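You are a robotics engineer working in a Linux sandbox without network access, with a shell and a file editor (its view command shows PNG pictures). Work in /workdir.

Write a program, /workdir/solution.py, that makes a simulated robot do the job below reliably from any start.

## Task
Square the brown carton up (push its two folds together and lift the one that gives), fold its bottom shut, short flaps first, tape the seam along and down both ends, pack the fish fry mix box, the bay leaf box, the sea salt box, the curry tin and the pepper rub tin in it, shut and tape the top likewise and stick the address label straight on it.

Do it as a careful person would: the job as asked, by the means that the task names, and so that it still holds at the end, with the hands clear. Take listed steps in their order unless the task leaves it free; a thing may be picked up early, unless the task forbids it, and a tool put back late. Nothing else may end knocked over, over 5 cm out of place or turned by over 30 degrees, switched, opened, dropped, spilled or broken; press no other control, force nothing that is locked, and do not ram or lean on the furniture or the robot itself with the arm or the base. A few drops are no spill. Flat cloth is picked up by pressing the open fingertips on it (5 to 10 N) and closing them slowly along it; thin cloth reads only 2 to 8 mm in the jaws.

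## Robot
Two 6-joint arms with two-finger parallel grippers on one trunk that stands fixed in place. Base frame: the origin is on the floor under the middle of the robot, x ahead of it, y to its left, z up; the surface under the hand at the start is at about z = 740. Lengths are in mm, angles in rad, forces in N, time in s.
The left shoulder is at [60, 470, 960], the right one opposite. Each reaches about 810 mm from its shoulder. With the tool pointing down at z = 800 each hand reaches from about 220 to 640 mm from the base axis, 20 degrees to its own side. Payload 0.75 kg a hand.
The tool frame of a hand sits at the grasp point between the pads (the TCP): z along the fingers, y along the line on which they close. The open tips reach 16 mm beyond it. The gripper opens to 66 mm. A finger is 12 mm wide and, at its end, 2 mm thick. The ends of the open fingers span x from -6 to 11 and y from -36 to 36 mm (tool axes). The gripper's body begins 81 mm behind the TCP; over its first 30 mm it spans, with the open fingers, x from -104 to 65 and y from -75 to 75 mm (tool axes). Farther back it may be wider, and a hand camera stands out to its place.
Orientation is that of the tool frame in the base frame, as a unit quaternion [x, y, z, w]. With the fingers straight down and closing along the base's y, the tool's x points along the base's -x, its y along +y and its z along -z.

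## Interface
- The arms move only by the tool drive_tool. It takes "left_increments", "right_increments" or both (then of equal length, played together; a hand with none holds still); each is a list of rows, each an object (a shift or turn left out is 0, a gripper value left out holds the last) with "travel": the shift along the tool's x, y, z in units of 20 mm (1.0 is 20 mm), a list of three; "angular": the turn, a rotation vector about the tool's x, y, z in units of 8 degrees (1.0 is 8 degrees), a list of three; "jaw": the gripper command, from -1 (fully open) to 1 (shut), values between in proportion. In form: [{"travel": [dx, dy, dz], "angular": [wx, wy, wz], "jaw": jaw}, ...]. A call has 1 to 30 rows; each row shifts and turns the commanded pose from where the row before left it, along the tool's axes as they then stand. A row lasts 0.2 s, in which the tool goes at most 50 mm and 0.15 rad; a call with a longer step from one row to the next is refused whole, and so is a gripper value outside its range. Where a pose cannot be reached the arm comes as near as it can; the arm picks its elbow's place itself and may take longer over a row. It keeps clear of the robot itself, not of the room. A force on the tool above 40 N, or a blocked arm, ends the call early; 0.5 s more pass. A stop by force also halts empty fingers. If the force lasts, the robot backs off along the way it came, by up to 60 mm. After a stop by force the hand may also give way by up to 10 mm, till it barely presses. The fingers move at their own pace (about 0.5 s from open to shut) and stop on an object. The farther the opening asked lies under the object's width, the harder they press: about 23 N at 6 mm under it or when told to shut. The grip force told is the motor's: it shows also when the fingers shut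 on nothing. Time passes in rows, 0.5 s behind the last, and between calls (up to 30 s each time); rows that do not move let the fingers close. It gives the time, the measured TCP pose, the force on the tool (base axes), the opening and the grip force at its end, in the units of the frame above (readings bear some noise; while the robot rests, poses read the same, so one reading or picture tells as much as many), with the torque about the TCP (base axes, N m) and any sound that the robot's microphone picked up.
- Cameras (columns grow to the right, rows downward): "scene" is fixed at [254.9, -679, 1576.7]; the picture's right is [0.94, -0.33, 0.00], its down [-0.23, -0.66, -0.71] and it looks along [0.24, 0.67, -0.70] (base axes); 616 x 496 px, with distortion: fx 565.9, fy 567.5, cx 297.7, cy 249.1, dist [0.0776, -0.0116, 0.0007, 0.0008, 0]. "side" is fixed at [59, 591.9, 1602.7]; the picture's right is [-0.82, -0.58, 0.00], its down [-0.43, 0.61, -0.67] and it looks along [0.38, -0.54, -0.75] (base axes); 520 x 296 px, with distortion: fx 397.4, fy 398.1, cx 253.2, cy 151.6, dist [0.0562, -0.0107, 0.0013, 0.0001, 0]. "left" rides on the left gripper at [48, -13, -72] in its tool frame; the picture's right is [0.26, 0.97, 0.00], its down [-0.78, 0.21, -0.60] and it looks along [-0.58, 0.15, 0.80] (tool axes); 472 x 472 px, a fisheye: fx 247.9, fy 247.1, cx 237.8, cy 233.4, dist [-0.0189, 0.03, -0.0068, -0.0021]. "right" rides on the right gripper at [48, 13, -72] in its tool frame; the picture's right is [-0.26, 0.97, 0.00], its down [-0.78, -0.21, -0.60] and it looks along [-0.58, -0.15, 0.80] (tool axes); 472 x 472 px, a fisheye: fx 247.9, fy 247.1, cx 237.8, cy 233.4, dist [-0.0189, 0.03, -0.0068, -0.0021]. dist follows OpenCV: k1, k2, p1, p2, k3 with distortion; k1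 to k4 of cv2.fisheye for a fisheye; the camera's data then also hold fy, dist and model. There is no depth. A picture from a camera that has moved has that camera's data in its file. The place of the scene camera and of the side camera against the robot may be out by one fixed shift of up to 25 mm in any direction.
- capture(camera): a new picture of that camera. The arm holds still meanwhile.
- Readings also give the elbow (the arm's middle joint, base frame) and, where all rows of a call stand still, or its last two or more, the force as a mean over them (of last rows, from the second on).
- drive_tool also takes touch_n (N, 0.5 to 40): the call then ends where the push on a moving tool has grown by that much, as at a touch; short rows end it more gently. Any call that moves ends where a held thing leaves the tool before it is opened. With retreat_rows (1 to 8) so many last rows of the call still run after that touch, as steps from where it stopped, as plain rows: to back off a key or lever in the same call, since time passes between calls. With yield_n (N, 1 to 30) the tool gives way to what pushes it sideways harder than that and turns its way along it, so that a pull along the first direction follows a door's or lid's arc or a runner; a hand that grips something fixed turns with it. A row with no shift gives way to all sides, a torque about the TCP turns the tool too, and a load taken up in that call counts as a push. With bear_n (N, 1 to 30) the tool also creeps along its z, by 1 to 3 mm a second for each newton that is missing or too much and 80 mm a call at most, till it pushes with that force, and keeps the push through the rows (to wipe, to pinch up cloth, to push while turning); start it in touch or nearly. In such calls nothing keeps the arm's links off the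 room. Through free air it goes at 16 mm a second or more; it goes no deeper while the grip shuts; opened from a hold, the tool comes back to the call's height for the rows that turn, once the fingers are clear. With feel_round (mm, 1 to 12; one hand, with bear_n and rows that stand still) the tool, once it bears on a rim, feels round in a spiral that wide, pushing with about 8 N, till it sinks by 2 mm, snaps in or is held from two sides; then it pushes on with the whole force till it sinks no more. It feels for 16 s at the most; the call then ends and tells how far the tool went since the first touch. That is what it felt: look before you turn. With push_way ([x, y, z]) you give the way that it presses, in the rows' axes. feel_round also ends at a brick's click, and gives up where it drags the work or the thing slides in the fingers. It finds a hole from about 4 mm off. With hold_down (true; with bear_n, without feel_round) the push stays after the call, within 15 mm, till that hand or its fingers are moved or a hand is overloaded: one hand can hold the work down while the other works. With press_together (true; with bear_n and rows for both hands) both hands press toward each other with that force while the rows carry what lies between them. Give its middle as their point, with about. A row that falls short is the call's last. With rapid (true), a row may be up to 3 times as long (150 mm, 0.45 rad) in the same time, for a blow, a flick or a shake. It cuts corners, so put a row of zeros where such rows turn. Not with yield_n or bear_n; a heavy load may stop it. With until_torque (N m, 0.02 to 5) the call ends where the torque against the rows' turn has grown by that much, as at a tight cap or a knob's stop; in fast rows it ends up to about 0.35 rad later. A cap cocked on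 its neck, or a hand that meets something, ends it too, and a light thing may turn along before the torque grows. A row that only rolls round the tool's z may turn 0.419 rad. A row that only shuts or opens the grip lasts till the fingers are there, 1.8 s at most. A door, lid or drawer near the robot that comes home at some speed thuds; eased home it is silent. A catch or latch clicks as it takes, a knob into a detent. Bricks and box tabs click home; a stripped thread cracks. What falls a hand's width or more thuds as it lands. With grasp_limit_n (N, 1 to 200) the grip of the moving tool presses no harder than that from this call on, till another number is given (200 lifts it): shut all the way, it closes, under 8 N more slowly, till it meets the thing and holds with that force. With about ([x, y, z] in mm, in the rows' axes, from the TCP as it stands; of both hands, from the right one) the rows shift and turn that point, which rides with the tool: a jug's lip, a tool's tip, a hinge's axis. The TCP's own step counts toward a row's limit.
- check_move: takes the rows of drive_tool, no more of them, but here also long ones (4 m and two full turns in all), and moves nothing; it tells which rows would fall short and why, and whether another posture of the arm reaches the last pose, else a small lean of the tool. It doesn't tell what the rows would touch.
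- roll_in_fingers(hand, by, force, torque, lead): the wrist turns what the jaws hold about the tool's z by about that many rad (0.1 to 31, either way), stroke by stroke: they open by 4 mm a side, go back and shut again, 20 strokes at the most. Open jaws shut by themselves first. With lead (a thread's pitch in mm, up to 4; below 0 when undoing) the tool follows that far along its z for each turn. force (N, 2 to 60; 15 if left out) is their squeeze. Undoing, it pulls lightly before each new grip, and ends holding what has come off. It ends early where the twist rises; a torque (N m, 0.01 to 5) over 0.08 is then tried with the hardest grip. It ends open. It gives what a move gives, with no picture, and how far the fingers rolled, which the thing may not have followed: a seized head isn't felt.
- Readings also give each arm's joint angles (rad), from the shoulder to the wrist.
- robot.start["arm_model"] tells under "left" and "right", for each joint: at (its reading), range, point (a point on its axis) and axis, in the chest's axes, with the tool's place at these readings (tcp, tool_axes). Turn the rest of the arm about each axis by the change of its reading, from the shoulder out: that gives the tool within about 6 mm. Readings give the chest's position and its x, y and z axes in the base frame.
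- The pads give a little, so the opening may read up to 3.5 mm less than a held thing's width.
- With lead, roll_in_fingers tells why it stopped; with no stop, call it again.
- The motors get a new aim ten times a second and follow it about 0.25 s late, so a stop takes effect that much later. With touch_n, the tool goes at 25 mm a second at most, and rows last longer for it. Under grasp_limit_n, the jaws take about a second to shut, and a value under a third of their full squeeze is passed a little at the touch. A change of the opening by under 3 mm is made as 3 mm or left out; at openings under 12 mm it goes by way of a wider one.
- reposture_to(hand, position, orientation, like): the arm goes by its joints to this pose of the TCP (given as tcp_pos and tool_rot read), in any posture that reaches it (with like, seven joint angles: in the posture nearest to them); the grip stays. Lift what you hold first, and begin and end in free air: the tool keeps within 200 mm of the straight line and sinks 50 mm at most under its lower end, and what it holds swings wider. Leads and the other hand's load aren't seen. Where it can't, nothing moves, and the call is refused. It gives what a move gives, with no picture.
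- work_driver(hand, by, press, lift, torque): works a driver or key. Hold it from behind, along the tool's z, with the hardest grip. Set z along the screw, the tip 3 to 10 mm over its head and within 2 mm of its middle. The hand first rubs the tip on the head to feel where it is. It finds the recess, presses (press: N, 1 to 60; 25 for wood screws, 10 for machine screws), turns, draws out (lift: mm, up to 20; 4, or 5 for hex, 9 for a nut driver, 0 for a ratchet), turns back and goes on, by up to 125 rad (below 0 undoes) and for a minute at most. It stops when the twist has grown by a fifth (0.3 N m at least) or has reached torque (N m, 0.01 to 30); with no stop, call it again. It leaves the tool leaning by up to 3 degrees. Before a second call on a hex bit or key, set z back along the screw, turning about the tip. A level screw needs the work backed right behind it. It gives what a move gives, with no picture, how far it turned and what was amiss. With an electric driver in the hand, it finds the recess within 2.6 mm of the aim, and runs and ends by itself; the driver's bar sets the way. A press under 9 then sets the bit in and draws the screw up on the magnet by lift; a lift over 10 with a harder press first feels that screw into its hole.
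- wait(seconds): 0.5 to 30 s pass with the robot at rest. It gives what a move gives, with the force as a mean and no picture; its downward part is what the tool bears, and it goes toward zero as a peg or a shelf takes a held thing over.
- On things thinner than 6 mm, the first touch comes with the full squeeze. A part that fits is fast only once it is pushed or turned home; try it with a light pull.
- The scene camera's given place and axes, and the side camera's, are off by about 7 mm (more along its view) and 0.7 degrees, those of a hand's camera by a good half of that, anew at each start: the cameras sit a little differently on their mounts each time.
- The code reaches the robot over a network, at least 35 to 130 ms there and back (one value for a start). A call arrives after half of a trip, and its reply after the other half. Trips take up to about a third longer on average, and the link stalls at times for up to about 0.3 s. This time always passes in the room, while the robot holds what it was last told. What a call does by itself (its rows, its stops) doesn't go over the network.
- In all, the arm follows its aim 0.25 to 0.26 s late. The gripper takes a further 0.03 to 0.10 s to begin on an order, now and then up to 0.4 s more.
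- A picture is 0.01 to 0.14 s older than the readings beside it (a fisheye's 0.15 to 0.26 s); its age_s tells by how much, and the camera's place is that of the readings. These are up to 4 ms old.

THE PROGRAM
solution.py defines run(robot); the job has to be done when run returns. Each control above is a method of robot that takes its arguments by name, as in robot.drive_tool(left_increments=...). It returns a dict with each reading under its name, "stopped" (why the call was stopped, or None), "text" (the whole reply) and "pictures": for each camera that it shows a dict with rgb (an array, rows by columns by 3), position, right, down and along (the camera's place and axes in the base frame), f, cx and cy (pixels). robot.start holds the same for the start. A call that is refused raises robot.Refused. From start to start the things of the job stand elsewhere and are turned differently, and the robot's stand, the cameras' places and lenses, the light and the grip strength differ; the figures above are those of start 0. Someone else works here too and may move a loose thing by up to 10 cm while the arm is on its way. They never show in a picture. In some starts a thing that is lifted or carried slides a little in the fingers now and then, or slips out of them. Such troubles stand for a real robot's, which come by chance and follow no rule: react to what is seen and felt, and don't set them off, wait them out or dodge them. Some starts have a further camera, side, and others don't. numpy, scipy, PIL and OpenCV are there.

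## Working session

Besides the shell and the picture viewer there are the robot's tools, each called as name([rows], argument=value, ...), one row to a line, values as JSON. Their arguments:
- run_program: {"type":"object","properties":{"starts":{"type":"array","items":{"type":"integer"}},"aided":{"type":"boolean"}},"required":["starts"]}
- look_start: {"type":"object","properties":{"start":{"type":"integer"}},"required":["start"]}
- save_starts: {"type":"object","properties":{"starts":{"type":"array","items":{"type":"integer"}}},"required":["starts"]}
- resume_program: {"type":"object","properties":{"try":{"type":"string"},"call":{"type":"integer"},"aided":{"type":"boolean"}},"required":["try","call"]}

Start 0 reads:
time_s: 0.0
left_tcp_pos: [340.5, 242.4, 1012.5]
left_tool_rot: [0.001, 1.0, 0.007, -0.008]
left_contact_force: [-0.9, -0.4, 0.1]
left_torque: [0.0, -0.02, 0.03]
left_opening: 66.1
left_grip_force: 0.1
left_joint angles: [0.682, 0.031, 0.0, 1.693, 0.0, 1.438, 0.679]
left_elbow: [112.9, 426.9, 1257.9]
right_tcp_pos: [345.0, -66.8, 1023.0]
right_tool_rot: [-0.004, 1.0, -0.01, -0.007]
right_contact_force: [0.3, 0.0, -0.1]
right_torque: [0.0, -0.03, -0.02]
right_opening: 66.1
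right_grip_force: 0.1
right_joint angles: [0.955, 0.518, 0.0, 0.948, 0.002, 1.702, 0.946]
right_elbow: [175.9, -306.1, 1191.0]
chest position: [-0.0, 0.0, 960.0]
chest axes: [[1.0, 0.0004, 0.0], [-0.0004, 1.0, 0.0], [0.0, 0.0, 1.0]]
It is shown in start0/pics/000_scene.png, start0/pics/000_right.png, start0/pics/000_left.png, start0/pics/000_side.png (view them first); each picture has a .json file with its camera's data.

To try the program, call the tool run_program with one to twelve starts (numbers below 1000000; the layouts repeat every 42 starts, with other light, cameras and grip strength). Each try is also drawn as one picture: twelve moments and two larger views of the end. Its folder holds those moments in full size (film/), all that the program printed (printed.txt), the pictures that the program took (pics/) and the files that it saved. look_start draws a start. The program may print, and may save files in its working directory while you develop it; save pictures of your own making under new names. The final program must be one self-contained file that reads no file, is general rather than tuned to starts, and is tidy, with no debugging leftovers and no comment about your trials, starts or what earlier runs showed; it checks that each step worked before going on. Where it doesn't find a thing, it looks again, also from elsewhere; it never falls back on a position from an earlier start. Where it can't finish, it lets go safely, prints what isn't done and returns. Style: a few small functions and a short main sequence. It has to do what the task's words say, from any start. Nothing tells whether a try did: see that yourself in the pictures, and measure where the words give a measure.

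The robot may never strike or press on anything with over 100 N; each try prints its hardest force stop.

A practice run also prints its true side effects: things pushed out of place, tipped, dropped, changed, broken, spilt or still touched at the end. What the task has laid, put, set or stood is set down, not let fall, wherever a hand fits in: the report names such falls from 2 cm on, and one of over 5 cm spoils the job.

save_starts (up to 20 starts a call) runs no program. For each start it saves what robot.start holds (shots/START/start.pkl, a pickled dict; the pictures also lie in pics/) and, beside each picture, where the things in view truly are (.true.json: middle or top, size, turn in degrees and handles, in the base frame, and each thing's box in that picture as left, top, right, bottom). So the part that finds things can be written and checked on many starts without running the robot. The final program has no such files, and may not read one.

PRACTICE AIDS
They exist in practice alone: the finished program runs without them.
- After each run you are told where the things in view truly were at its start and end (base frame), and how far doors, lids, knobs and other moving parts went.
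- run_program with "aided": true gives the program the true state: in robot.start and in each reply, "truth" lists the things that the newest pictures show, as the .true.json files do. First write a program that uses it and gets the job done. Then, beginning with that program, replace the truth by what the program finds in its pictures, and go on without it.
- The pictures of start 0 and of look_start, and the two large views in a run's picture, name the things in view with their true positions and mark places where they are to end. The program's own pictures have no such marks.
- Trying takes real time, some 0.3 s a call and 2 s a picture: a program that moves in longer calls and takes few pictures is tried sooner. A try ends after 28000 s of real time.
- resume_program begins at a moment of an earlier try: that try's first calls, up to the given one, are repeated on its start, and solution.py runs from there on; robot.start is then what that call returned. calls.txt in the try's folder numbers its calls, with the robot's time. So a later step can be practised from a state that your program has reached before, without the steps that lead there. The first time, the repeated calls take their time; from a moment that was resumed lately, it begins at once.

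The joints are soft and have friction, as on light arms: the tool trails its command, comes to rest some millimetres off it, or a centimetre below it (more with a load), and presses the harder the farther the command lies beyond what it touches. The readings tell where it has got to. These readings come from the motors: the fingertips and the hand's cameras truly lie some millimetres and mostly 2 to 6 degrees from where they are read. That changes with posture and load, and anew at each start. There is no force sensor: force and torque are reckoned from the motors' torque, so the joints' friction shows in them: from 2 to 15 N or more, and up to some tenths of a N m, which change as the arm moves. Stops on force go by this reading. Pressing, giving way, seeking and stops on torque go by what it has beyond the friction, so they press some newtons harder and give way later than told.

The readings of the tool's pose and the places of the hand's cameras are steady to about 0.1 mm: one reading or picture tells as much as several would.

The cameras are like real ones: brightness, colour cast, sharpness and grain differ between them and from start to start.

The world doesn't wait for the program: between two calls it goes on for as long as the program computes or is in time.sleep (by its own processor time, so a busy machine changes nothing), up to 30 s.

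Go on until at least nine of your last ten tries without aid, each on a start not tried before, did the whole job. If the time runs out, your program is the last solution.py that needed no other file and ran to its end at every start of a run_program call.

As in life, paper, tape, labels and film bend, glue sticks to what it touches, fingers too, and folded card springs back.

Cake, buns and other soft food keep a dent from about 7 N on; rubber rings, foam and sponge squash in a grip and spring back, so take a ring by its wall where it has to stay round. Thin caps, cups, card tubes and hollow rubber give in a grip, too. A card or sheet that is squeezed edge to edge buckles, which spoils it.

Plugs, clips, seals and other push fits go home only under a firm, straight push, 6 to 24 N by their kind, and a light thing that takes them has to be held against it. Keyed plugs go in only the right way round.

```bash
cd /workdir; ls -laR . | head -60; nproc; free -g; python3 -c "import cv2, numpy, scipy; print(cv2.__version__, numpy.__version__, scipy.__version__)"
```

```text
.:
total 16
drwxr-xr-x  4 agent agent 4096 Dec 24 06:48 .
drwxr-xr-x 22 root  root  4096 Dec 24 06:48 ..
drwxr-xr-x  2 agent agent 4096 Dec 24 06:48 pics
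drwxr-xr-x  3 agent agent 4096 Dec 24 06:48 start0

./pics:
total 8
drwxr-xr-x 2 agent agent 4096 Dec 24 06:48 .
drwxr-xr-x 4 agent agent 4096 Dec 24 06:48 ..

./start0:
total 12
drwxr-xr-x 3 agent agent 4096 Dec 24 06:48 .
drwxr-xr-x 4 agent agent 4096 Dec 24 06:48 ..
drwxr-xr-x 2 agent agent 4096 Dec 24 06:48 pics

./start0/pics:
total 1332
drwxr-xr-x 2 agent agent   4096 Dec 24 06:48 .
drwxr-xr-x 3 agent agent   4096 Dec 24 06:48 ..
-rw-r--r-- 1 agent agent    271 Jan  1  1970 000_left.json
-rw-r--r-- 1 agent agent 320007 Jan  1  1970 000_left.png
-rw-r--r-- 1 agent agent    274 Jan  1  1970 000_right.json
-rw-r--r-- 1 agent agent 311199 Jan  1  1970 000_right.png
-rw-r--r-- 1 agent agent    274 Jan  1  1970 000_scene.json
-rw-r--r-- 1 agent agent 442963 Jan  1  1970 000_scene.png
-rw-r--r-- 1 agent agent    272 Jan  1  1970 000_side.json
-rw-r--r-- 1 agent agent 254054 Jan  1  1970 000_side.png
2
               total        used        free      shared  buff/cache   available
Mem:               3           0           3           0           0           3
Swap:              0           0           0
4.12.0 2.3.5 1.16.1
```

View /workdir/start0/pics/000_scene.png

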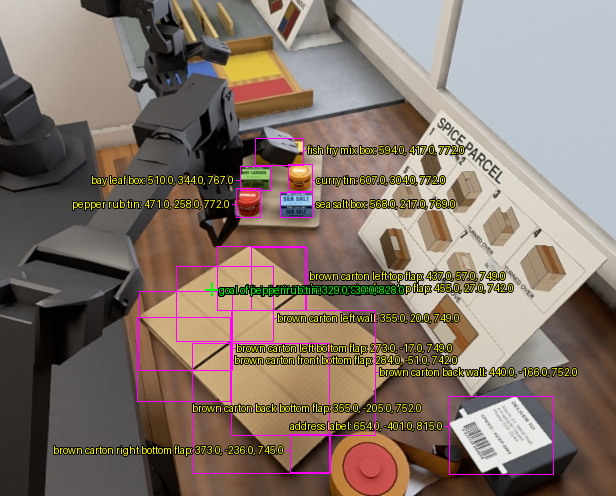

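View /workdir/start0/pics/000_side.png

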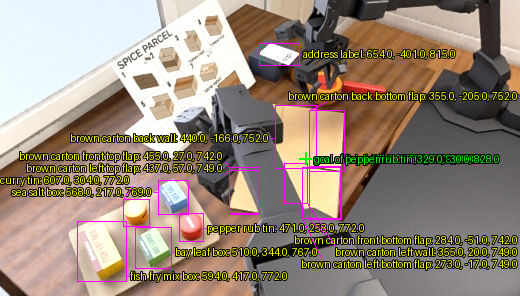

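View /workdir/start0/pics/000_left.png

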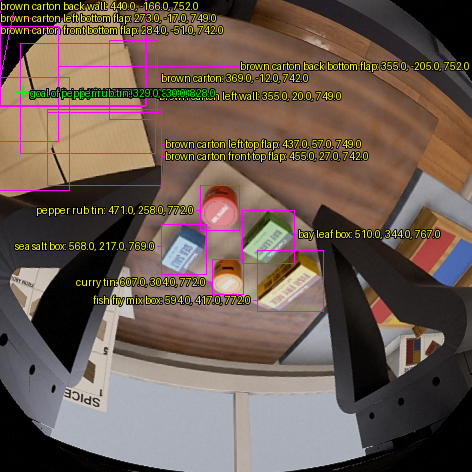

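View /workdir/start0/pics/000_right.png

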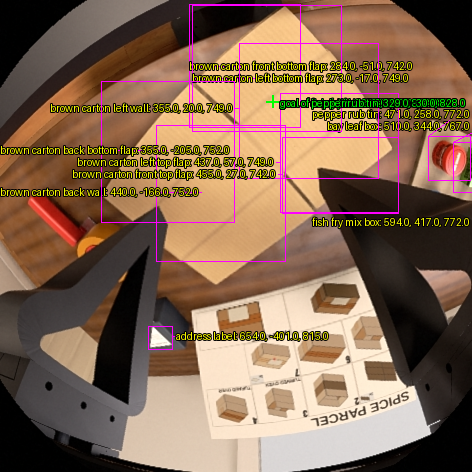

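save_starts(starts=[0,1,2,3,4,5,6,7,8,9,10,11,12,13,14,15,16,17,18,19])

```text
shots/0: start.pkl, pics/000_scene.true.json, pics/000_right.true.json, pics/000_left.true.json, pics/000_side.true.json
shots/1: start.pkl, pics/000_scene.true.json, pics/000_right.true.json, pics/000_left.true.json, pics/000_side.true.json
shots/2: start.pkl, pics/000_scene.true.json, pics/000_right.true.json, pics/000_left.true.json, pics/000_side.true.json
shots/3: start.pkl, pics/000_scene.true.json, pics/000_right.true.json, pics/000_left.true.json, pics/000_side.true.json
shots/4: start.pkl, pics/000_scene.true.json, pics/000_right.true.json, pics/000_left.true.json, pics/000_side.true.json
shots/5: start.pkl, pics/000_scene.true.json, pics/000_right.true.json, pics/000_left.true.json, pics/000_side.true.json
shots/6: start.pkl, pics/000_scene.true.json, pics/000_right.true.json, pics/000_left.true.json, pics/000_side.true.json
shots/7: start.pkl, pics/000_scene.true.json, pics/000_right.true.json, pics/000_left.true.json, pics/000_side.true.json
shots/8: start.pkl, pics/000_scene.true.json, pics/000_right.true.json, pics/000_left.true.json, pics/000_side.true.json
shots/9: start.pkl, pics/000_scene.true.json, pics/000_right.true.json, pics/000_left.true.json, pics/000_side.true.json
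shots/10: start.pkl, pics/000_scene.true.json, pics/000_right.true.json, pics/000_left.true.json, pics/000_side.true.json
shots/11: start.pkl, pics/000_scene.true.json, pics/000_right.true.json, pics/000_left.true.json, pics/000_side.true.json
shots/12: start.pkl, pics/000_scene.true.json, pics/000_right.true.json, pics/000_left.true.json, pics/000_side.true.json
shots/13: start.pkl, pics/000_scene.true.json, pics/000_right.true.json, pics/000_left.true.json, pics/000_side.true.json
shots/14: start.pkl, pics/000_scene.true.json, pics/000_right.true.json, pics/000_left.true.json, pics/000_side.true.json
shots/15: start.pkl, pics/000_scene.true.json, pics/000_right.true.json, pics/000_left.true.json, pics/000_side.true.json
shots/16: start.pkl, pics/000_scene.true.json, pics/000_right.true.json, pics/000_left.true.json, pics/000_side.true.json
shots/17: start.pkl, pics/000_scene.true.json, pics/000_right.true.json, pics/000_left.true.json, pics/000_side.true.json
shots/18: start.pkl, pics/000_scene.true.json, pics/000_right.true.json, pics/000_left.true.json, pics/000_side.true.json
shots/19: start.pkl, pics/000_scene.true.json, pics/000_right.true.json, pics/000_left.true.json, pics/000_side.true.json
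```

```bash
cd /workdir; cat start0/pics/*.json; ls -R shots | head -40; pip list 2>/dev/null; which gcc g++ cc clang; df -h /workdir
```

```text
{"position": [292.6, 229.0, 1085.8], "right": [-0.2543, 0.967, 0.0157], "down": [0.7845, 0.1967, 0.5881], "along": [0.5656, 0.1619, -0.8086], "f": 247.9, "cx": 237.8, "cy": 233.4, "fy": 247.1, "dist": [-0.0189, 0.03, -0.0068, -0.0021], "model": "fisheye", "age_s": 0.241}{"position": [298.5, -51.9, 1095.5], "right": [0.2473, 0.9687, -0.0232], "down": [0.7852, -0.1864, 0.5906], "along": [0.5677, -0.1643, -0.8067], "f": 247.9, "cx": 237.8, "cy": 233.4, "fy": 247.1, "dist": [-0.0189, 0.03, -0.0068, -0.0021], "model": "fisheye", "age_s": 0.203}{"position": [254.9, -679.0, 1576.7], "right": [0.9432, -0.3323, 0.0], "down": [-0.2335, -0.6628, -0.7115], "along": [0.2364, 0.671, -0.7027], "f": 565.9, "cx": 297.7, "cy": 249.1, "fy": 567.5, "dist": [0.0776, -0.0116, 0.0007, 0.0008, 0], "model": "radial", "age_s": 0.062}{"position": [59.0, 591.9, 1602.7], "right": [-0.817, -0.5767, 0.0], "down": [-0.4299, 0.609, -0.6666], "along": [0.3844, -0.5446, -0.7454], "f": 397.4, "cx": 253.2, "cy": 151.6, "fy": 398.1, "dist": [0.0562, -0.0107, 0.0013, 0.0001, 0], "model": "radial", "age_s": 0.068}shots:
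0
1
10
11
12
13
14
15
16
17
18
19
2
3
4
5
6
7
8
9

shots/0:
pics
start.pkl

shots/0/pics:
000_left.json
000_left.png
000_left.true.json
000_right.json
000_right.png
000_right.true.json
000_scene.json
000_scene.png
000_scene.true.json
000_side.json
000_side.png
000_side.true.json

Filesystem      Size  Used Avail Use% Mounted on
/dev/vda        252G  1.4G   80G   2% /which: no gcc in (/usr/local/sbin:/usr/local/bin:/usr/sbin:/usr/bin:/sbin:/bin)
which: no g++ in (/usr/local/sbin:/usr/local/bin:/usr/sbin:/usr/bin:/sbin:/bin)
which: no cc in (/usr/local/sbin:/usr/local/bin:/usr/sbin:/usr/bin:/sbin:/bin)
which: no clang in (/usr/local/sbin:/usr/local/bin:/usr/sbin:/usr/bin:/sbin:/bin)
```

```bash
cd /workdir; cat shots/0/pics/000_scene.true.json; echo; python3 -c "
import pickle
d=pickle.load(open('shots/0/start.pkl','rb'))
for k,v in d.items():
    if k=='pictures':
        for c,p in v.items(): print(c,{a:(b if a!='rgb' else b.shape) for a,b in p.items()})
    else: print(k,':',v)
"; python3 --version; python3 -c "import matplotlib" ; ls $(python3 -c "import numpy,os; print(os.path.dirname(os.path.dirname(numpy.__file__)))")
```

```text
{"time_s": 0.0, "things": [{"name": "brown carton", "centre": [369.0, -12.0, 742.0], "size": [240.0, 101.0, 4.0], "yaw": -65.0, "tilt": 0, "foot_top_z": [740.0, 743.0]}, {"name": "fish fry mix box", "centre": [594.0, 417.0, 772.0], "size": [115.0, 55.0, 40.0], "yaw": -20.0, "tilt": 0, "foot_top_z": [752.0, 792.0], "box": [255, 138, 303, 165]}, {"name": "brown carton inside", "top": [329.0, -30.0, 828.0], "size": [228.0, 158.0], "yaw": -65.0}, {"name": "bay leaf box", "centre": [510.0, 344.0, 767.0], "size": [70.0, 50.0, 30.0], "yaw": -20.0, "tilt": 0, "foot_top_z": [752.0, 782.0], "box": [240, 166, 270, 190]}, {"name": "sea salt box", "centre":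 [568.0, 217.0, 769.0], "size": [70.0, 45.0, 35.0], "yaw": -20.0, "tilt": 0, "foot_top_z": [752.0, 787.0], "box": [280, 192, 312, 217]}, {"name": "curry tin", "centre": [607.0, 304.0, 772.0], "size": [53.0, 53.0, 40.0], "yaw": -23.0, "tilt": 0, "foot_top_z": [752.0, 792.0], "box": [288, 164, 312, 191]}, {"name": "pepper rub tin", "centre": [471.0, 258.0, 772.0], "size": [53.0, 53.0, 40.0], "yaw": -23.0, "tilt": 0, "foot_top_z": [752.0, 792.0], "box": [236, 188, 260, 217]}, {"name": "address label", "centre": [654.0, -401.0, 815.0], "size": [76.0, 114.0, 0.0], "yaw": -87.0, "tilt": 0, "foot_top_z": [814.0, 816.0], "box": [449, 396, 553, 474]}, {"name": "brown carton front bottom flap", "centre": [284.0, -51.0, 742.0], "handles": [[236.0, -30.0, 742.0]], "moves": "turns", "axis": [-0.42, 0.91, 0.0], "pivot": [323.0, -33.0, 742.0], "now": 0.0, "shut_open": [90.0, 0.0], "box": [137, 317, 230, 401]}, {"name": "brown carton left bottom flap", "centre": [273.0, -17.0, 749.0], "handles": [[253.0, -57.0, 750.0]], "moves": "turns", "axis": [0.42, -0.91, 0.03], "pivot": [312.0, 1.0, 749.0], "now": 0.0, "shut_open": [90.0, 0.0], "box": [139, 291, 232, 370]}, {"name": "brown carton left wall", "centre": [355.0, 20.0, 749.0], "moves": "turns", "axis": [-0.91, -0.42, 0.0], "pivot": [390.0, -57.0, 750.0], "now": 2.0, "shut_open": [90.0, 0.0], "box": [176, 266, 273, 341]}, {"name": "brown carton back wall", "centre": [440.0, -166.0, 752.0], "moves": "turns", "axis": [-0.91, -0.42, 0.0], "pivot": [490.0, -276.0, 750.0], "now": 178.0, "shut_open": [90.0, 0.0], "box": [231, 310, 375, 435]}, {"name": "brown carton back bottom flap", "centre": [355.0, -205.0, 752.0], "handles": [[339.0, -255.0, 752.0]], "moves": "turns", "axis": [0.42, -0.91, 0.0], "pivot": [394.0, -187.0, 752.0], "now": 0.0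, "shut_open": [90.0, 0.0], "box": [192, 343, 329, 473]}, {"name": "brown carton left top flap", "centre": [437.0, 57.0, 749.0], "handles": [[468.0, 72.0, 749.0]], "moves": "turns", "axis": [-0.42, 0.91, -0.03], "pivot": [397.0, 40.0, 749.0], "now": 0.0, "shut_open": [90.0, 0.0], "box": [217, 246, 305, 310]}, {"name": "brown carton front top flap", "centre": [455.0, 27.0, 742.0], "handles": [[486.0, 42.0, 742.0]], "moves": "turns", "axis": [0.42, -0.91, 0.0], "pivot": [415.0, 9.0, 742.0], "now": 0.0, "shut_open": [90.0, 0.0], "box": [251, 247, 306, 310]}, {"name": "brown carton right bottom flap", "centre": [373.0, -236.0, 745.0], "handles": [[330.0, -225.0, 744.0]], "moves": "turns", "axis": [-0.42, 0.91, -0.03], "pivot": [412.0, -218.0, 745.0], "now": -0.0, "shut_open": [90.0, 0.0], "box": [290, 434, 330, 472]}]}
stopped : None
text : time_s: 0.0
left_tcp_pos: [340.5, 242.4, 1012.5]
left_tool_rot: [0.001, 1.0, 0.007, -0.008]
left_contact_force: [-0.9, -0.4, 0.1]
left_torque: [0.0, -0.02, 0.03]
left_opening: 66.1
left_grip_force: 0.1
left_joint angles: [0.682, 0.031, 0.0, 1.693, 0.0, 1.438, 0.679]
left_elbow: [112.9, 426.9, 1257.9]
right_tcp_pos: [345.0, -66.8, 1023.0]
right_tool_rot: [-0.004, 1.0, -0.01, -0.007]
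right_contact_force: [0.3, 0.0, -0.1]
right_torque: [0.0, -0.03, -0.02]
right_opening: 66.1
right_grip_force: 0.1
right_joint angles: [0.955, 0.518, 0.0, 0.948, 0.002, 1.702, 0.946]
right_elbow: [175.9, -306.1, 1191.0]
chest position: [-0.0, 0.0, 960.0]
chest axes: [[1.0, 0.0004, 0.0], [-0.0004, 1.0, 0.0], [0.0, 0.0, 1.0]]
time_s : 0.0
left_tcp_pos : [340.5, 242.4, 1012.5]
left_tool_rot : [0.001, 1.0, 0.007, -0.008]
left_contact_force : [-0.9, -0.4, 0.1]
left_torque : [0.0, -0.02, 0.03]
left_opening : 66.1
left_grip_force : 0.1
left_joint angles : [0.682, 0.031, 0.0, 1.693, 0.0, 1.438, 0.679]
left_elbow : [112.9, 426.9, 1257.9]
right_tcp_pos : [345.0, -66.8, 1023.0]
right_tool_rot : [-0.004, 1.0, -0.01, -0.007]
right_contact_force : [0.3, 0.0, -0.1]
right_torque : [0.0, -0.03, -0.02]
right_opening : 66.1
right_grip_force : 0.1
right_joint angles : [0.955, 0.518, 0.0, 0.948, 0.002, 1.702, 0.946]
right_elbow : [175.9, -306.1, 1191.0]
chest position : [-0.0, 0.0, 960.0]
chest axes : [[1.0, 0.0004, 0.0], [-0.0004, 1.0, 0.0], [0.0, 0.0, 1.0]]
scene {'position': array([ 254.9, -679. , 1576.7]), 'right': array([ 0.9432, -0.3323,  0.    ]), 'down': array([-0.2335, -0.6628, -0.7115]), 'along': array([ 0.2364,  0.671 , -0.7027]), 'f': 565.9, 'cx': 297.7, 'cy': 249.1, 'fy': 567.5, 'dist': array([ 0.0776, -0.0116,  0.0007,  0.0008,  0.    ]), 'model': 'radial', 'age_s': 0.062, 'rgb': (496, 616, 3)}
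right {'position': array([ 298.5,  -51.9, 1095.5]), 'right': array([ 0.2473,  0.9687, -0.0232]), 'down': array([ 0.7852, -0.1864,  0.5906]), 'along': array([ 0.5677, -0.1643, -0.8067]), 'f': 247.9, 'cx': 237.8, 'cy': 233.4, 'fy': 247.1, 'dist': array([-0.0189,  0.03  , -0.0068, -0.0021]), 'model': 'fisheye', 'age_s': 0.203, 'rgb': (472, 472, 3)}
left {'position': array([ 292.6,  229. , 1085.8]), 'right': array([-0.2543,  0.967 ,  0.0157]), 'down': array([0.7845, 0.1967, 0.5881]), 'along': array([ 0.5656,  0.1619, -0.8086]), 'f': 247.9, 'cx': 237.8, 'cy': 233.4, 'fy': 247.1, 'dist': array([-0.0189,  0.03  , -0.0068, -0.0021]), 'model': 'fisheye', 'age_s': 0.241, 'rgb': (472, 472, 3)}
side {'position': array([  59. ,  591.9, 1602.7]), 'right': array([-0.817 , -0.5767,  0.    ]), 'down': array([-0.4299,  0.609 , -0.6666]), 'along': array([ 0.3844, -0.5446, -0.7454]), 'f': 397.4, 'cx': 253.2, 'cy': 151.6, 'fy': 398.1, 'dist': array([ 0.0562, -0.0107,  0.0013,  0.0001,  0.    ]), 'model': 'radial', 'age_s': 0.068, 'rgb': (296, 520, 3)}
arm_model : {'left': {'at': [0.68173, 0.03124, 0.0, 1.69262, -0.00035, 1.43885, 0.67876], 'range': [[-3.05433, 3.05433], [-1.81514, 1.22173], [0.0, 0.0], [0.03491, 3.10669], [-3.05433, 3.05433], [-1.8326, 2.19911], [-3.05433, 3.05433]], 'point': [[60.0, 470.0, -48.0], [60.0, 470.0, 0.0], [60.0, 470.0, 0.0], [113.5, 426.6, 298.0], [267.0, 302.0, 267.5], [343.7, 239.8, 252.2], [342.0, 241.2, 147.5]], 'axis': [[0.0, 0.0, -1.0], [0.6302, 0.7765, 0.0], [0.0, 0.0, 0.0], [0.6302, 0.7765, 0.0], [-0.7674, 0.6228, 0.1525], [0.6302, 0.7764, 0.0004], [0.0162, -0.0137, 0.9998]], 'slides': [False, False, False, False, False, False, False], 'tcp': [340.5, 242.5, 52.5], 'tool_axes': [[-0.9999, 0.0021, 0.0154], [0.0023, 0.9999, 0.0136], [-0.0154, 0.0137, -0.9998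]]}, 'right': {'at': [0.9547, 0.51819, 0.0, 0.94719, 0.00105, 1.701, 0.94562], 'range': [[-3.05433, 3.05433], [-1.81514, 1.22173], [0.0, 0.0], [0.03491, 3.10669], [-3.05433, 3.05433], [-1.8326, 2.19911], [-3.05433, 3.05433]], 'point': [[60.0, -470.0, -48.1], [60.0, -470.0, 0.0], [60.0, -470.0, 0.0], [175.8, -306.5, 231.1], [290.7, -144.2, 252.2], [348.2, -63.0, 262.7], [346.6, -65.1, 158.0]], 'axis': [[0.0, 0.0, 1.0], [-0.8161, 0.5779, 0.0], [0.0, 0.0, 0.0], [-0.8161, 0.5779, 0.0], [0.5746, 0.8116, 0.1052], [-0.8162, 0.5778, 0.001], [-0.0151, -0.0196, -0.9997]], 'slides': [False, False, False, False, False, False, False], 'tcp': [345.2, -66.9, 63.0], 'tool_axes': [[-0.9999, -0.0082, 0.0145], [-0.0085, 0.9998, -0.0195], [-0.0144, -0.0196, -0.9997]]}}
Python 3.13.15
OpenGL
PIL
__pycache__
absl
absl_py-2.2.2.dist-info
etils
etils-1.12.0.dist-info
fsspec
fsspec-2024.12.0.dist-info
glfw
glfw-2.10.0.dist-info
importlib_resources
importlib_resources-6.4.4.dist-info
mujoco
mujoco-3.10.0.dist-info
mujoco.libs
numpy
numpy-2.3.5.dist-info
numpy.libs
pillow-12.3.0.dist-info
pillow.libs
pyopengl-3.1.10.dist-info
scipy
scipy-1.16.1.dist-info
scipy.libs
typing_extensions-4.15.0.dist-info
typing_extensions.py
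zipp
zipp-3.21.0.dist-infoTraceback (most recent call last):
  File "<string>", line 1, in <module>
    import matplotlib
ModuleNotFoundError: No module named 'matplotlib'
```

save_starts(starts=[20,21,22,23,24,25,26,27,28,29,30,31,32,33,34,35,36,37,38,39])

```text
shots/20: start.pkl, pics/000_scene.true.json, pics/000_right.true.json, pics/000_left.true.json, pics/000_side.true.json
shots/21: start.pkl, pics/000_scene.true.json, pics/000_right.true.json, pics/000_left.true.json, pics/000_side.true.json
shots/22: start.pkl, pics/000_scene.true.json, pics/000_right.true.json, pics/000_left.true.json, pics/000_side.true.json
shots/23: start.pkl, pics/000_scene.true.json, pics/000_right.true.json, pics/000_left.true.json, pics/000_side.true.json
shots/24: start.pkl, pics/000_scene.true.json, pics/000_right.true.json, pics/000_left.true.json, pics/000_side.true.json
shots/25: start.pkl, pics/000_scene.true.json, pics/000_right.true.json, pics/000_left.true.json, pics/000_side.true.json
shots/26: start.pkl, pics/000_scene.true.json, pics/000_right.true.json, pics/000_left.true.json, pics/000_side.true.json
shots/27: start.pkl, pics/000_scene.true.json, pics/000_right.true.json, pics/000_left.true.json, pics/000_side.true.json
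shots/28: start.pkl, pics/000_scene.true.json, pics/000_right.true.json, pics/000_left.true.json, pics/000_side.true.json
shots/29: start.pkl, pics/000_scene.true.json, pics/000_right.true.json, pics/000_left.true.json, pics/000_side.true.json
shots/30: start.pkl, pics/000_scene.true.json, pics/000_right.true.json, pics/000_left.true.json, pics/000_side.true.json
shots/31: start.pkl, pics/000_scene.true.json, pics/000_right.true.json, pics/000_left.true.json, pics/000_side.true.json
shots/32: start.pkl, pics/000_scene.true.json, pics/000_right.true.json, pics/000_left.true.json, pics/000_side.true.json
shots/33: start.pkl, pics/000_scene.true.json, pics/000_right.true.json, pics/000_left.true.json, pics/000_side.true.json
shots/34: start.pkl, pics/000_scene.true.json, pics/000_right.true.json, pics/000_left.true.json, pics/000_side.true.json
shots/35: start.pkl, pics/000_scene.true.json, pics/000_right.true.json, pics/000_left.true.json, pics/000_side.true.json
shots/36: start.pkl, pics/000_scene.true.json, pics/000_right.true.json, pics/000_left.true.json, pics/000_side.true.json
shots/37: start.pkl, pics/000_scene.true.json, pics/000_right.true.json, pics/000_left.true.json, pics/000_side.true.json
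shots/38: start.pkl, pics/000_scene.true.json, pics/000_right.true.json, pics/000_left.true.json, pics/000_side.true.json
shots/39: start.pkl, pics/000_scene.true.json, pics/000_right.true.json, pics/000_left.true.json, pics/000_side.true.json
```

save_starts(starts=[40,41])

```text
shots/40: start.pkl, pics/000_scene.true.json, pics/000_right.true.json, pics/000_left.true.json, pics/000_side.true.json
shots/41: start.pkl, pics/000_scene.true.json, pics/000_right.true.json, pics/000_left.true.json, pics/000_side.true.json
```

```bash
mkdir -p /workdir/v /workdir/tools; cd /workdir; cat > tools/mont.py <<'E'
import sys
from PIL import Image, ImageDraw
def mont(files,out,cols=3,scale=1.0,crop=None,labels=None):
    ims=[Image.open(f).convert('RGB') if isinstance(f,str) else Image.fromarray(f) for f in files]
    if crop: ims=[i.crop(crop) for i in ims]
    ims=[i.resize((int(i.width*scale),int(i.height*scale)),Image.LANCZOS) for i in ims]
    w=max(i.width for i in ims);h=max(i.height for i in ims)
    rows=(len(ims)+cols-1)//cols
    M=Image.new('RGB',(w*min(cols,len(ims)),h*rows))
    d=ImageDraw.Draw(M)
    for k,i in enumerate(ims):
        M.paste(i,((k%cols)*w,(k//cols)*h))
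        t=labels[k] if labels else (files[k][-28:] if isinstance(files[k],str) else str(k))
        d.text(((k%cols)*w+3,(k//cols)*h+3),t,fill=(255,255,0))
    M.save(out)
if __name__=='__main__':
    out=sys.argv[1];cols=int(sys.argv[2]);scale=float(sys.argv[3])
    a=sys.argv[4:];crop=None
    if a[0].startswith('crop='): crop=tuple(map(int,a[0][5:].split(',')));a=a[1:]
    mont(a,out,cols,scale,crop)
E
python3 tools/mont.py v/a.png 1 2.2 shots/0/pics/000_scene.png
python3 tools/mont.py v/b.png 3 0.9 shots/{1,2,3,4,5,6,7,8,9}/pics/000_scene.png
```

```text
(no output)
```

View /workdir/v/a.png

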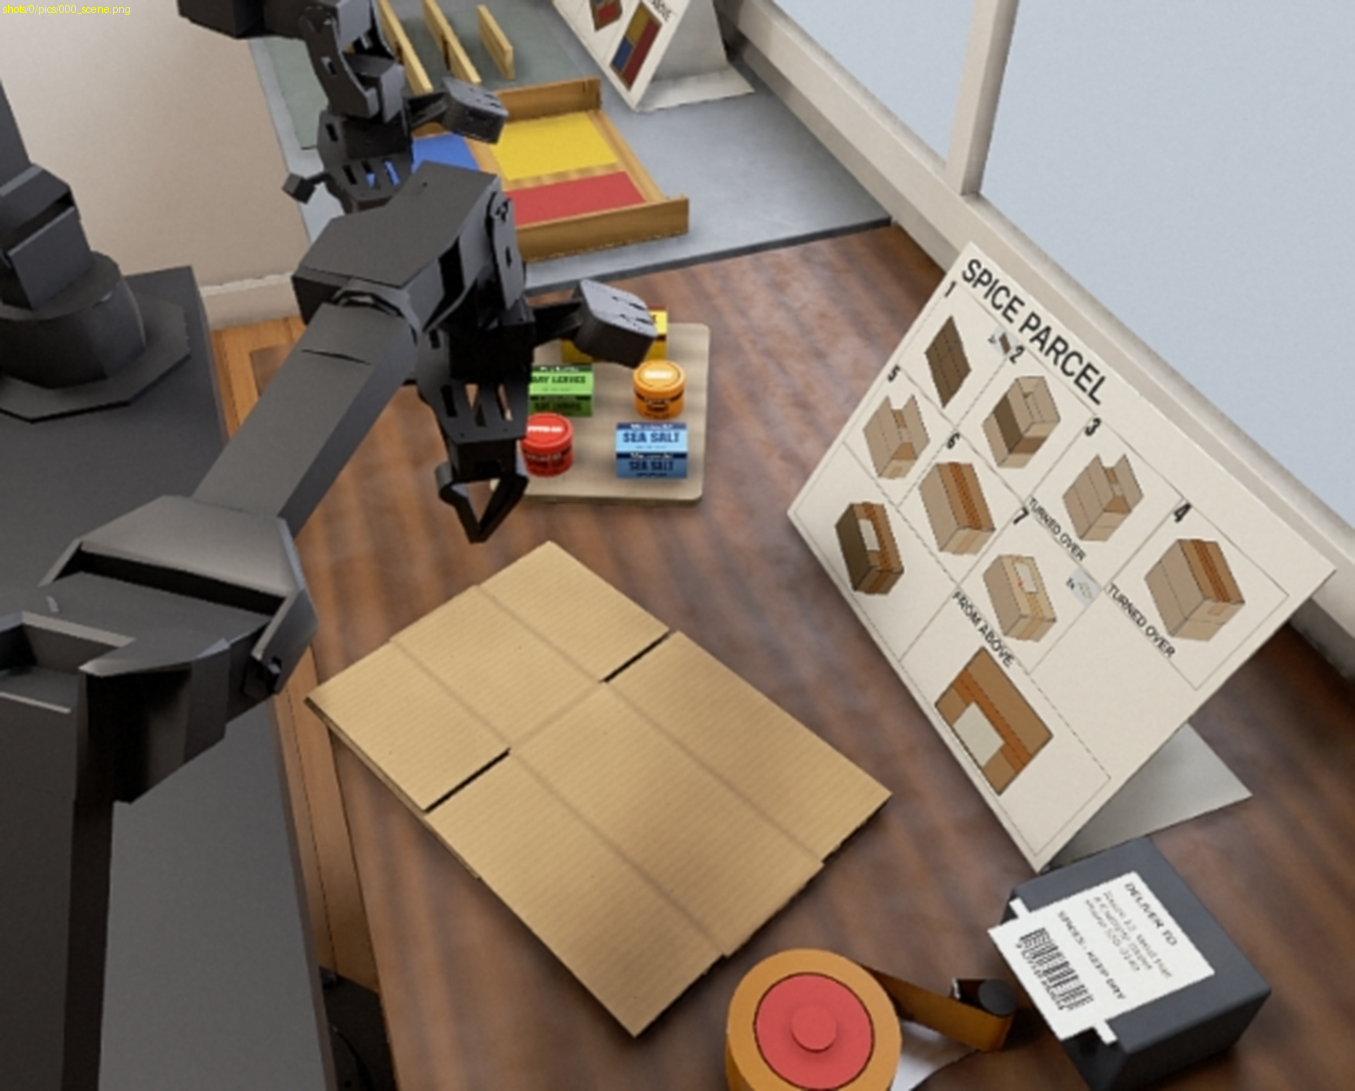

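View /workdir/v/b.png

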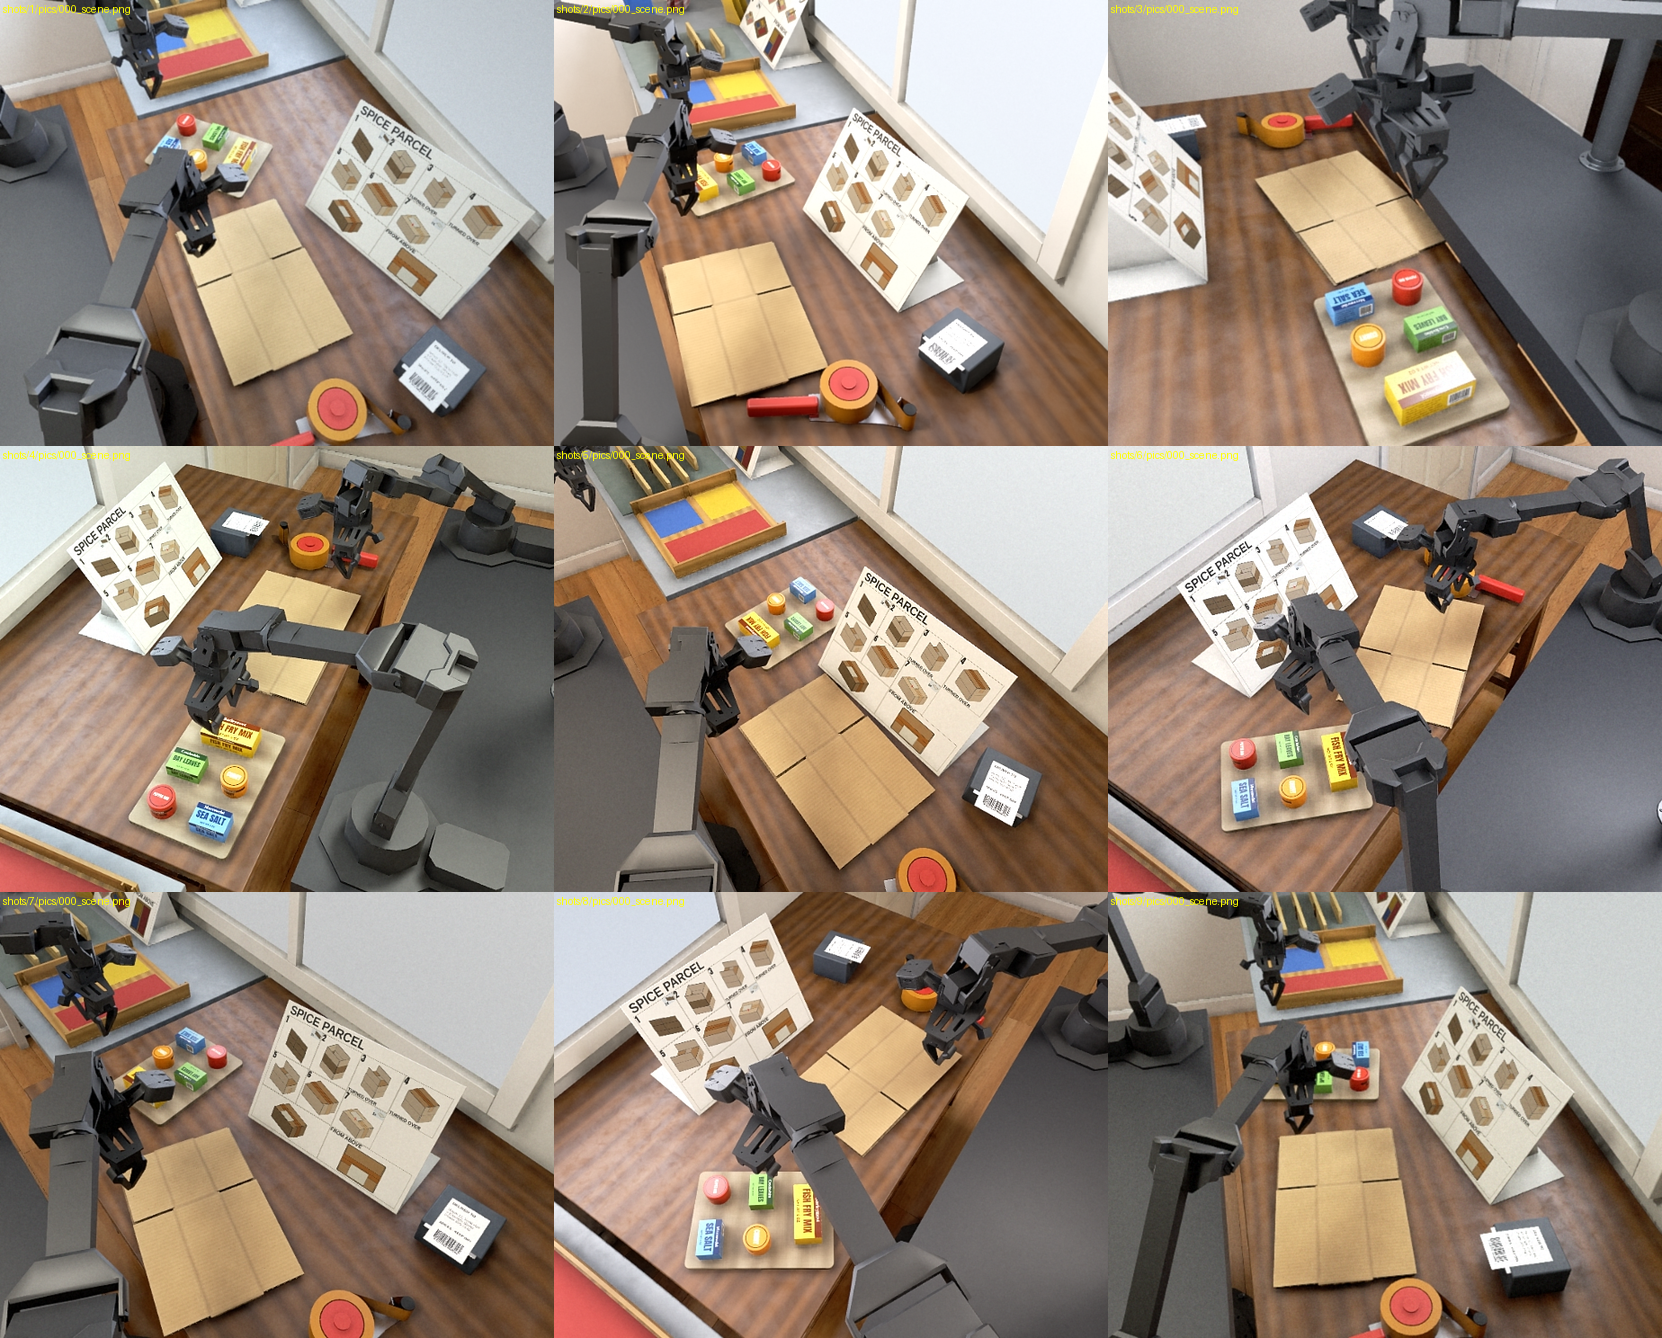

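```bash
cd /workdir; cat > tools/tab.py <<'E'
import json,glob,pickle,numpy as np
names=set()
for s in range(42):
    T={}
    for f in glob.glob(f'shots/{s}/pics/*.true.json'):
        for t in json.load(open(f))['things']: T[t['name']]=t
    names|=set(T)
    d=pickle.load(open(f'shots/{s}/start.pkl','rb'))
    def g(n):
        t=T.get(n)
        return '-' if not t else '%4d %4d %4d'%(t['centre'][0],t['centre'][1],t.get('yaw',0))
    tape=[n for n in T if 'tape' in n]
    print(s,'C',g('brown carton'),T['brown carton']['centre'][2],'| fish',g('fish fry mix box'),'| lab',g('address label'),'| gun',g(tape[0]) if tape else '-','|',np.round(d['pictures']['scene']['position']).astype(int),'side' in d['pictures'],d['pictures']['scene']['rgb'].shape[:2], d['chest position'])
print(names)
E
python3 tools/tab.py; python3 - <<'E'
import json,glob
seen=set()
for s in range(42):
    for f in glob.glob(f'/workdir/shots/{s}/pics/*.true.json'):
        for t in json.load(open(f))['things']:
            if t['name'] not in seen:
                seen.add(t['name']); print(s,t)
E
```

```text
0 C  369  -12  -65 742.0 | fish  594  417  -20 | lab  654 -401  -87 | gun - | [ 255 -679 1577] True (496, 616) [-0.0, 0.0, 960.0]
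1 C  468   17  -91 742.0 | fish  564  276 -136 | lab  678 -419  -72 | gun - | [ 274 -532 1716] True (496, 616) [-0.1, -0.1, 960.2]
2 C  353  -15  -93 742.0 | fish  380  366  103 | lab  698 -396  -73 | gun - | [ 158 -982 1777] True (496, 616) [0.0, -0.0, 959.9]
3 C  299  -49  -77 742.0 | fish  338  365    6 | lab  640 -507  -81 | gun - | [ 546  779 1413] True (496, 616) [0.2, 0.0, 959.9]
4 C  445   55  -90 742.0 | fish  417  334 -177 | lab  689 -330  -90 | gun - | [  47 1011 1809] True (496, 616) [-0.1, -0.1, 960.0]
5 C  484  -39  -86 742.0 | fish  521  288   99 | lab  728 -403  -65 | gun - | [ 218 -486 1757] True (496, 616) [-0.0, 0.1, 960.0]
6 C  421  -62  -72 742.0 | fish  400  232  137 | lab  733 -449  -98 | gun - | [ -44  755 1872] True (496, 616) [-0.0, -0.2, 959.9]
7 C  432   47 -105 742.0 | fish  500  342  103 | lab  753 -397  -80 | gun - | [ 191 -539 1666] True (496, 616) [-0.1, 0.1, 960.0]
8 C  474  -59  -99 742.0 | fish  380  268  127 | lab  736 -445  -82 | gun - | [ 180  520 1672] True (496, 616) [0.0, 0.0, 960.2]
9 C  426   13  -98 742.0 | fish  358  376   78 | lab  702 -318  -95 | gun - | [ 302 -879 1780] True (496, 616) [0.1, 0.1, 960.1]
10 C  495   55  -90 742.0 | fish  601  400  -75 | lab  739 -330  -90 | gun - | [ 271  566 1696] True (496, 616) [0.1, 0.2, 960.1]
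11 C  387   24  -77 742.0 | fish  451  304  151 | lab  725 -333  -82 | gun - | [ 325  821 1550] True (496, 616) [0.1, -0.2, 959.9]
12 C  295   97  -66 742.0 | fish  358  442   98 | lab  603 -293  -76 | gun - | [ 794 -529 1511] True (496, 616) [-0.1, -0.0, 959.9]
13 C  395  -95  -90 742.0 | fish  457  200  161 | lab  639 -480  -90 | gun - | [-318  884 2172] True (496, 616) [0.1, 0.1, 960.1]
14 C  419  -30  -87 742.0 | fish  323  385   75 | lab  639 -380  -90 | gun - | [ 562  827 1368] True (496, 616) [0.0, 0.0, 960.0]
15 C  341  -77  -90 742.0 | fish  461  379  -32 | lab  587 -461  -91 | gun - | [  51 1385 1855] True (496, 616) [-0.1, 0.1, 960.0]
16 C  451  -35  -87 742.0 | fish  545  299  -83 | lab  653 -401  -97 | gun - | [ 395  630 1608] True (496, 616) [-0.1, -0.1, 960.1]
17 C  409   53  -71 742.0 | fish  418  462  -13 | lab  665 -375 -117 | gun - | [  -8  718 2007] True (496, 616) [0.2, 0.1, 959.9]
0 {'name': 'brown carton', 'centre': [369.0, -12.0, 742.0], 'size': [240.0, 101.0, 4.0], 'yaw': -65.0, 'tilt': 0, 'foot_top_z': [740.0, 743.0]}
0 {'name': 'fish fry mix box', 'centre': [594.0, 417.0, 772.0], 'size': [115.0, 55.0, 40.0], 'yaw': -20.0, 'tilt': 0, 'foot_top_z': [752.0, 792.0], 'box': [77, 221, 126, 281]}
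0 {'name': 'brown carton inside', 'top': [329.0, -30.0, 828.0], 'size': [228.0, 158.0], 'yaw': -65.0}
0 {'name': 'bay leaf box', 'centre': [510.0, 344.0, 767.0], 'size': [70.0, 50.0, 30.0], 'yaw': -20.0, 'tilt': 0, 'foot_top_z': [752.0, 782.0], 'box': [135, 227, 171, 268]}
0 {'name': 'sea salt box', 'centre': [568.0, 217.0, 769.0], 'size': [70.0, 45.0, 35.0], 'yaw': -20.0, 'tilt': 0, 'foot_top_z': [752.0, 787.0], 'box': [158, 180, 188, 214]}
0 {'name': 'curry tin', 'centre': [607.0, 304.0, 772.0], 'size': [53.0, 53.0, 40.0], 'yaw': -23.0, 'tilt': 0, 'foot_top_z': [752.0, 792.0], 'box': [123, 199, 149, 226]}
0 {'name': 'pepper rub tin', 'centre': [471.0, 258.0, 772.0], 'size': [53.0, 53.0, 40.0], 'yaw': -23.0, 'tilt': 0, 'foot_top_z': [752.0, 792.0], 'box': [179, 213, 203, 241]}
0 {'name': 'address label', 'centre': [654.0, -401.0, 815.0], 'size': [76.0, 114.0, 0.0], 'yaw': -87.0, 'tilt': 0, 'foot_top_z': [814.0, 816.0], 'box': [259, 43, 299, 65]}
0 {'name': 'brown carton front bottom flap', 'centre': [284.0, -51.0, 742.0], 'handles': [[236.0, -30.0, 742.0]], 'moves': 'turns', 'axis': [-0.42, 0.91, 0.0], 'pivot': [323.0, -33.0, 742.0], 'now': 0.0, 'shut_open': [90.0, 0.0], 'box': [309, 166, 341, 219]}
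0 {'name': 'brown carton left bottom flap', 'centre': [273.0, -17.0, 749.0], 'handles': [[253.0, -57.0, 750.0]], 'moves': 'turns', 'axis': [0.42, -0.91, 0.03], 'pivot': [312.0, 1.0, 749.0], 'now': 0.0, 'shut_open': [90.0, 0.0], 'box': [302, 167, 340, 218]}
0 {'name': 'brown carton left wall', 'centre': [355.0, 20.0, 749.0], 'moves': 'turns', 'axis': [-0.91, -0.42, 0.0], 'pivot': [390.0, -57.0, 750.0], 'now': 2.0, 'shut_open': [90.0, 0.0], 'box': [284, 163, 307, 203]}
0 {'name': 'brown carton back wall', 'centre': [440.0, -166.0, 752.0], 'moves': 'turns', 'axis': [-0.91, -0.42, 0.0], 'pivot': [490.0, -276.0, 750.0], 'now': 178.0, 'shut_open': [90.0, 0.0], 'box': [275, 105, 316, 168]}
0 {'name': 'brown carton back bottom flap', 'centre': [355.0, -205.0, 752.0], 'handles': [[339.0, -255.0, 752.0]], 'moves': 'turns', 'axis': [0.42, -0.91, 0.0], 'pivot': [394.0, -187.0, 752.0], 'now': 0.0, 'shut_open': [90.0, 0.0], 'box': [309, 110, 344, 171]}
0 {'name': 'brown carton left top flap', 'centre': [437.0, 57.0, 749.0], 'handles': [[468.0, 72.0, 749.0]], 'moves': 'turns', 'axis': [-0.42, 0.91, -0.03], 'pivot': [397.0, 40.0, 749.0], 'now': 0.0, 'shut_open': [90.0, 0.0], 'box': [229, 170, 259, 213]}
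0 {'name': 'brown carton front top flap', 'centre': [455.0, 27.0, 742.0], 'handles': [[486.0, 42.0, 742.0]], 'moves': 'turns', 'axis': [0.42, -0.91, 0.0], 'pivot': [415.0, 9.0, 742.0], 'now': 0.0, 'shut_open': [90.0, 0.0], 'box': [229, 167, 259, 214]}
0 {'name': 'brown carton right bottom flap', 'centre': [373.0, -236.0, 745.0], 'handles': [[330.0, -225.0, 744.0]], 'moves': 'turns', 'axis': [-0.42, 0.91, -0.03], 'pivot': [412.0, -218.0, 745.0], 'now': -0.0, 'shut_open': [90.0, 0.0]}
1 {'name': 'seasoning board', 'centre': [502.0, 348.0, 746.0], 'size': [210.0, 300.0, 12.0], 'yaw': -139.0, 'tilt': 0, 'foot_top_z': [740.0, 752.0], 'box': [197, 185, 348, 302]}
1 {'name': 'brown carton right wall', 'centre': [466.0, -188.0, 745.0], 'moves': 'turns', 'axis': [-1.0, 0.01, 0.0], 'pivot': [467.0, -103.0, 743.0], 'now': 2.0, 'shut_open': [90.0, 0.0]}
5 {'name': 'linen tray', 'centre': [618.0, 825.0, 765.0], 'size': [372.0, 396.0, 50.0], 'yaw': -90.0, 'tilt': 0, 'foot_top_z': [740.0, 790.0]}
10 {'name': 'brown carton back top flap', 'centre': [589.0, -115.0, 752.0], 'handles': [[624.0, -115.0, 752.0]], 'moves': 'turns', 'axis': [0.0, 1.0, 0.0], 'pivot': [546.0, -115.0, 752.0], 'now': 0.0, 'shut_open': [90.0, 0.0], 'box': [271, 177, 337, 254]}
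39 {'name': 'red tape gun', 'centre': [459.0, -300.0, 769.0], 'size': [307.0, 125.0, 58.0], 'yaw': -10.0, 'tilt': 0, 'foot_top_z': [740.0, 798.0], 'handles': [[364.0, -302.0, 769.0]], 'box': [286, 114, 324, 141]}Traceback (most recent call last):
  File "/workdir/tools/tab.py", line 13, in <module>
    print(s,'C',g('brown carton'),T['brown carton']['centre'][2],'| fish',g('fish fry mix box'),'| lab',g('address label'),'| gun',g(tape[0]) if tape else '-','|',np.round(d['pictures']['scene']['position']).astype(int),'side' in d['pictures'],d['pictures']['scene']['rgb'].shape[:2], d['chest position'])
                                  ~^^^^^^^^^^^^^^^^
KeyError: 'brown carton'
```

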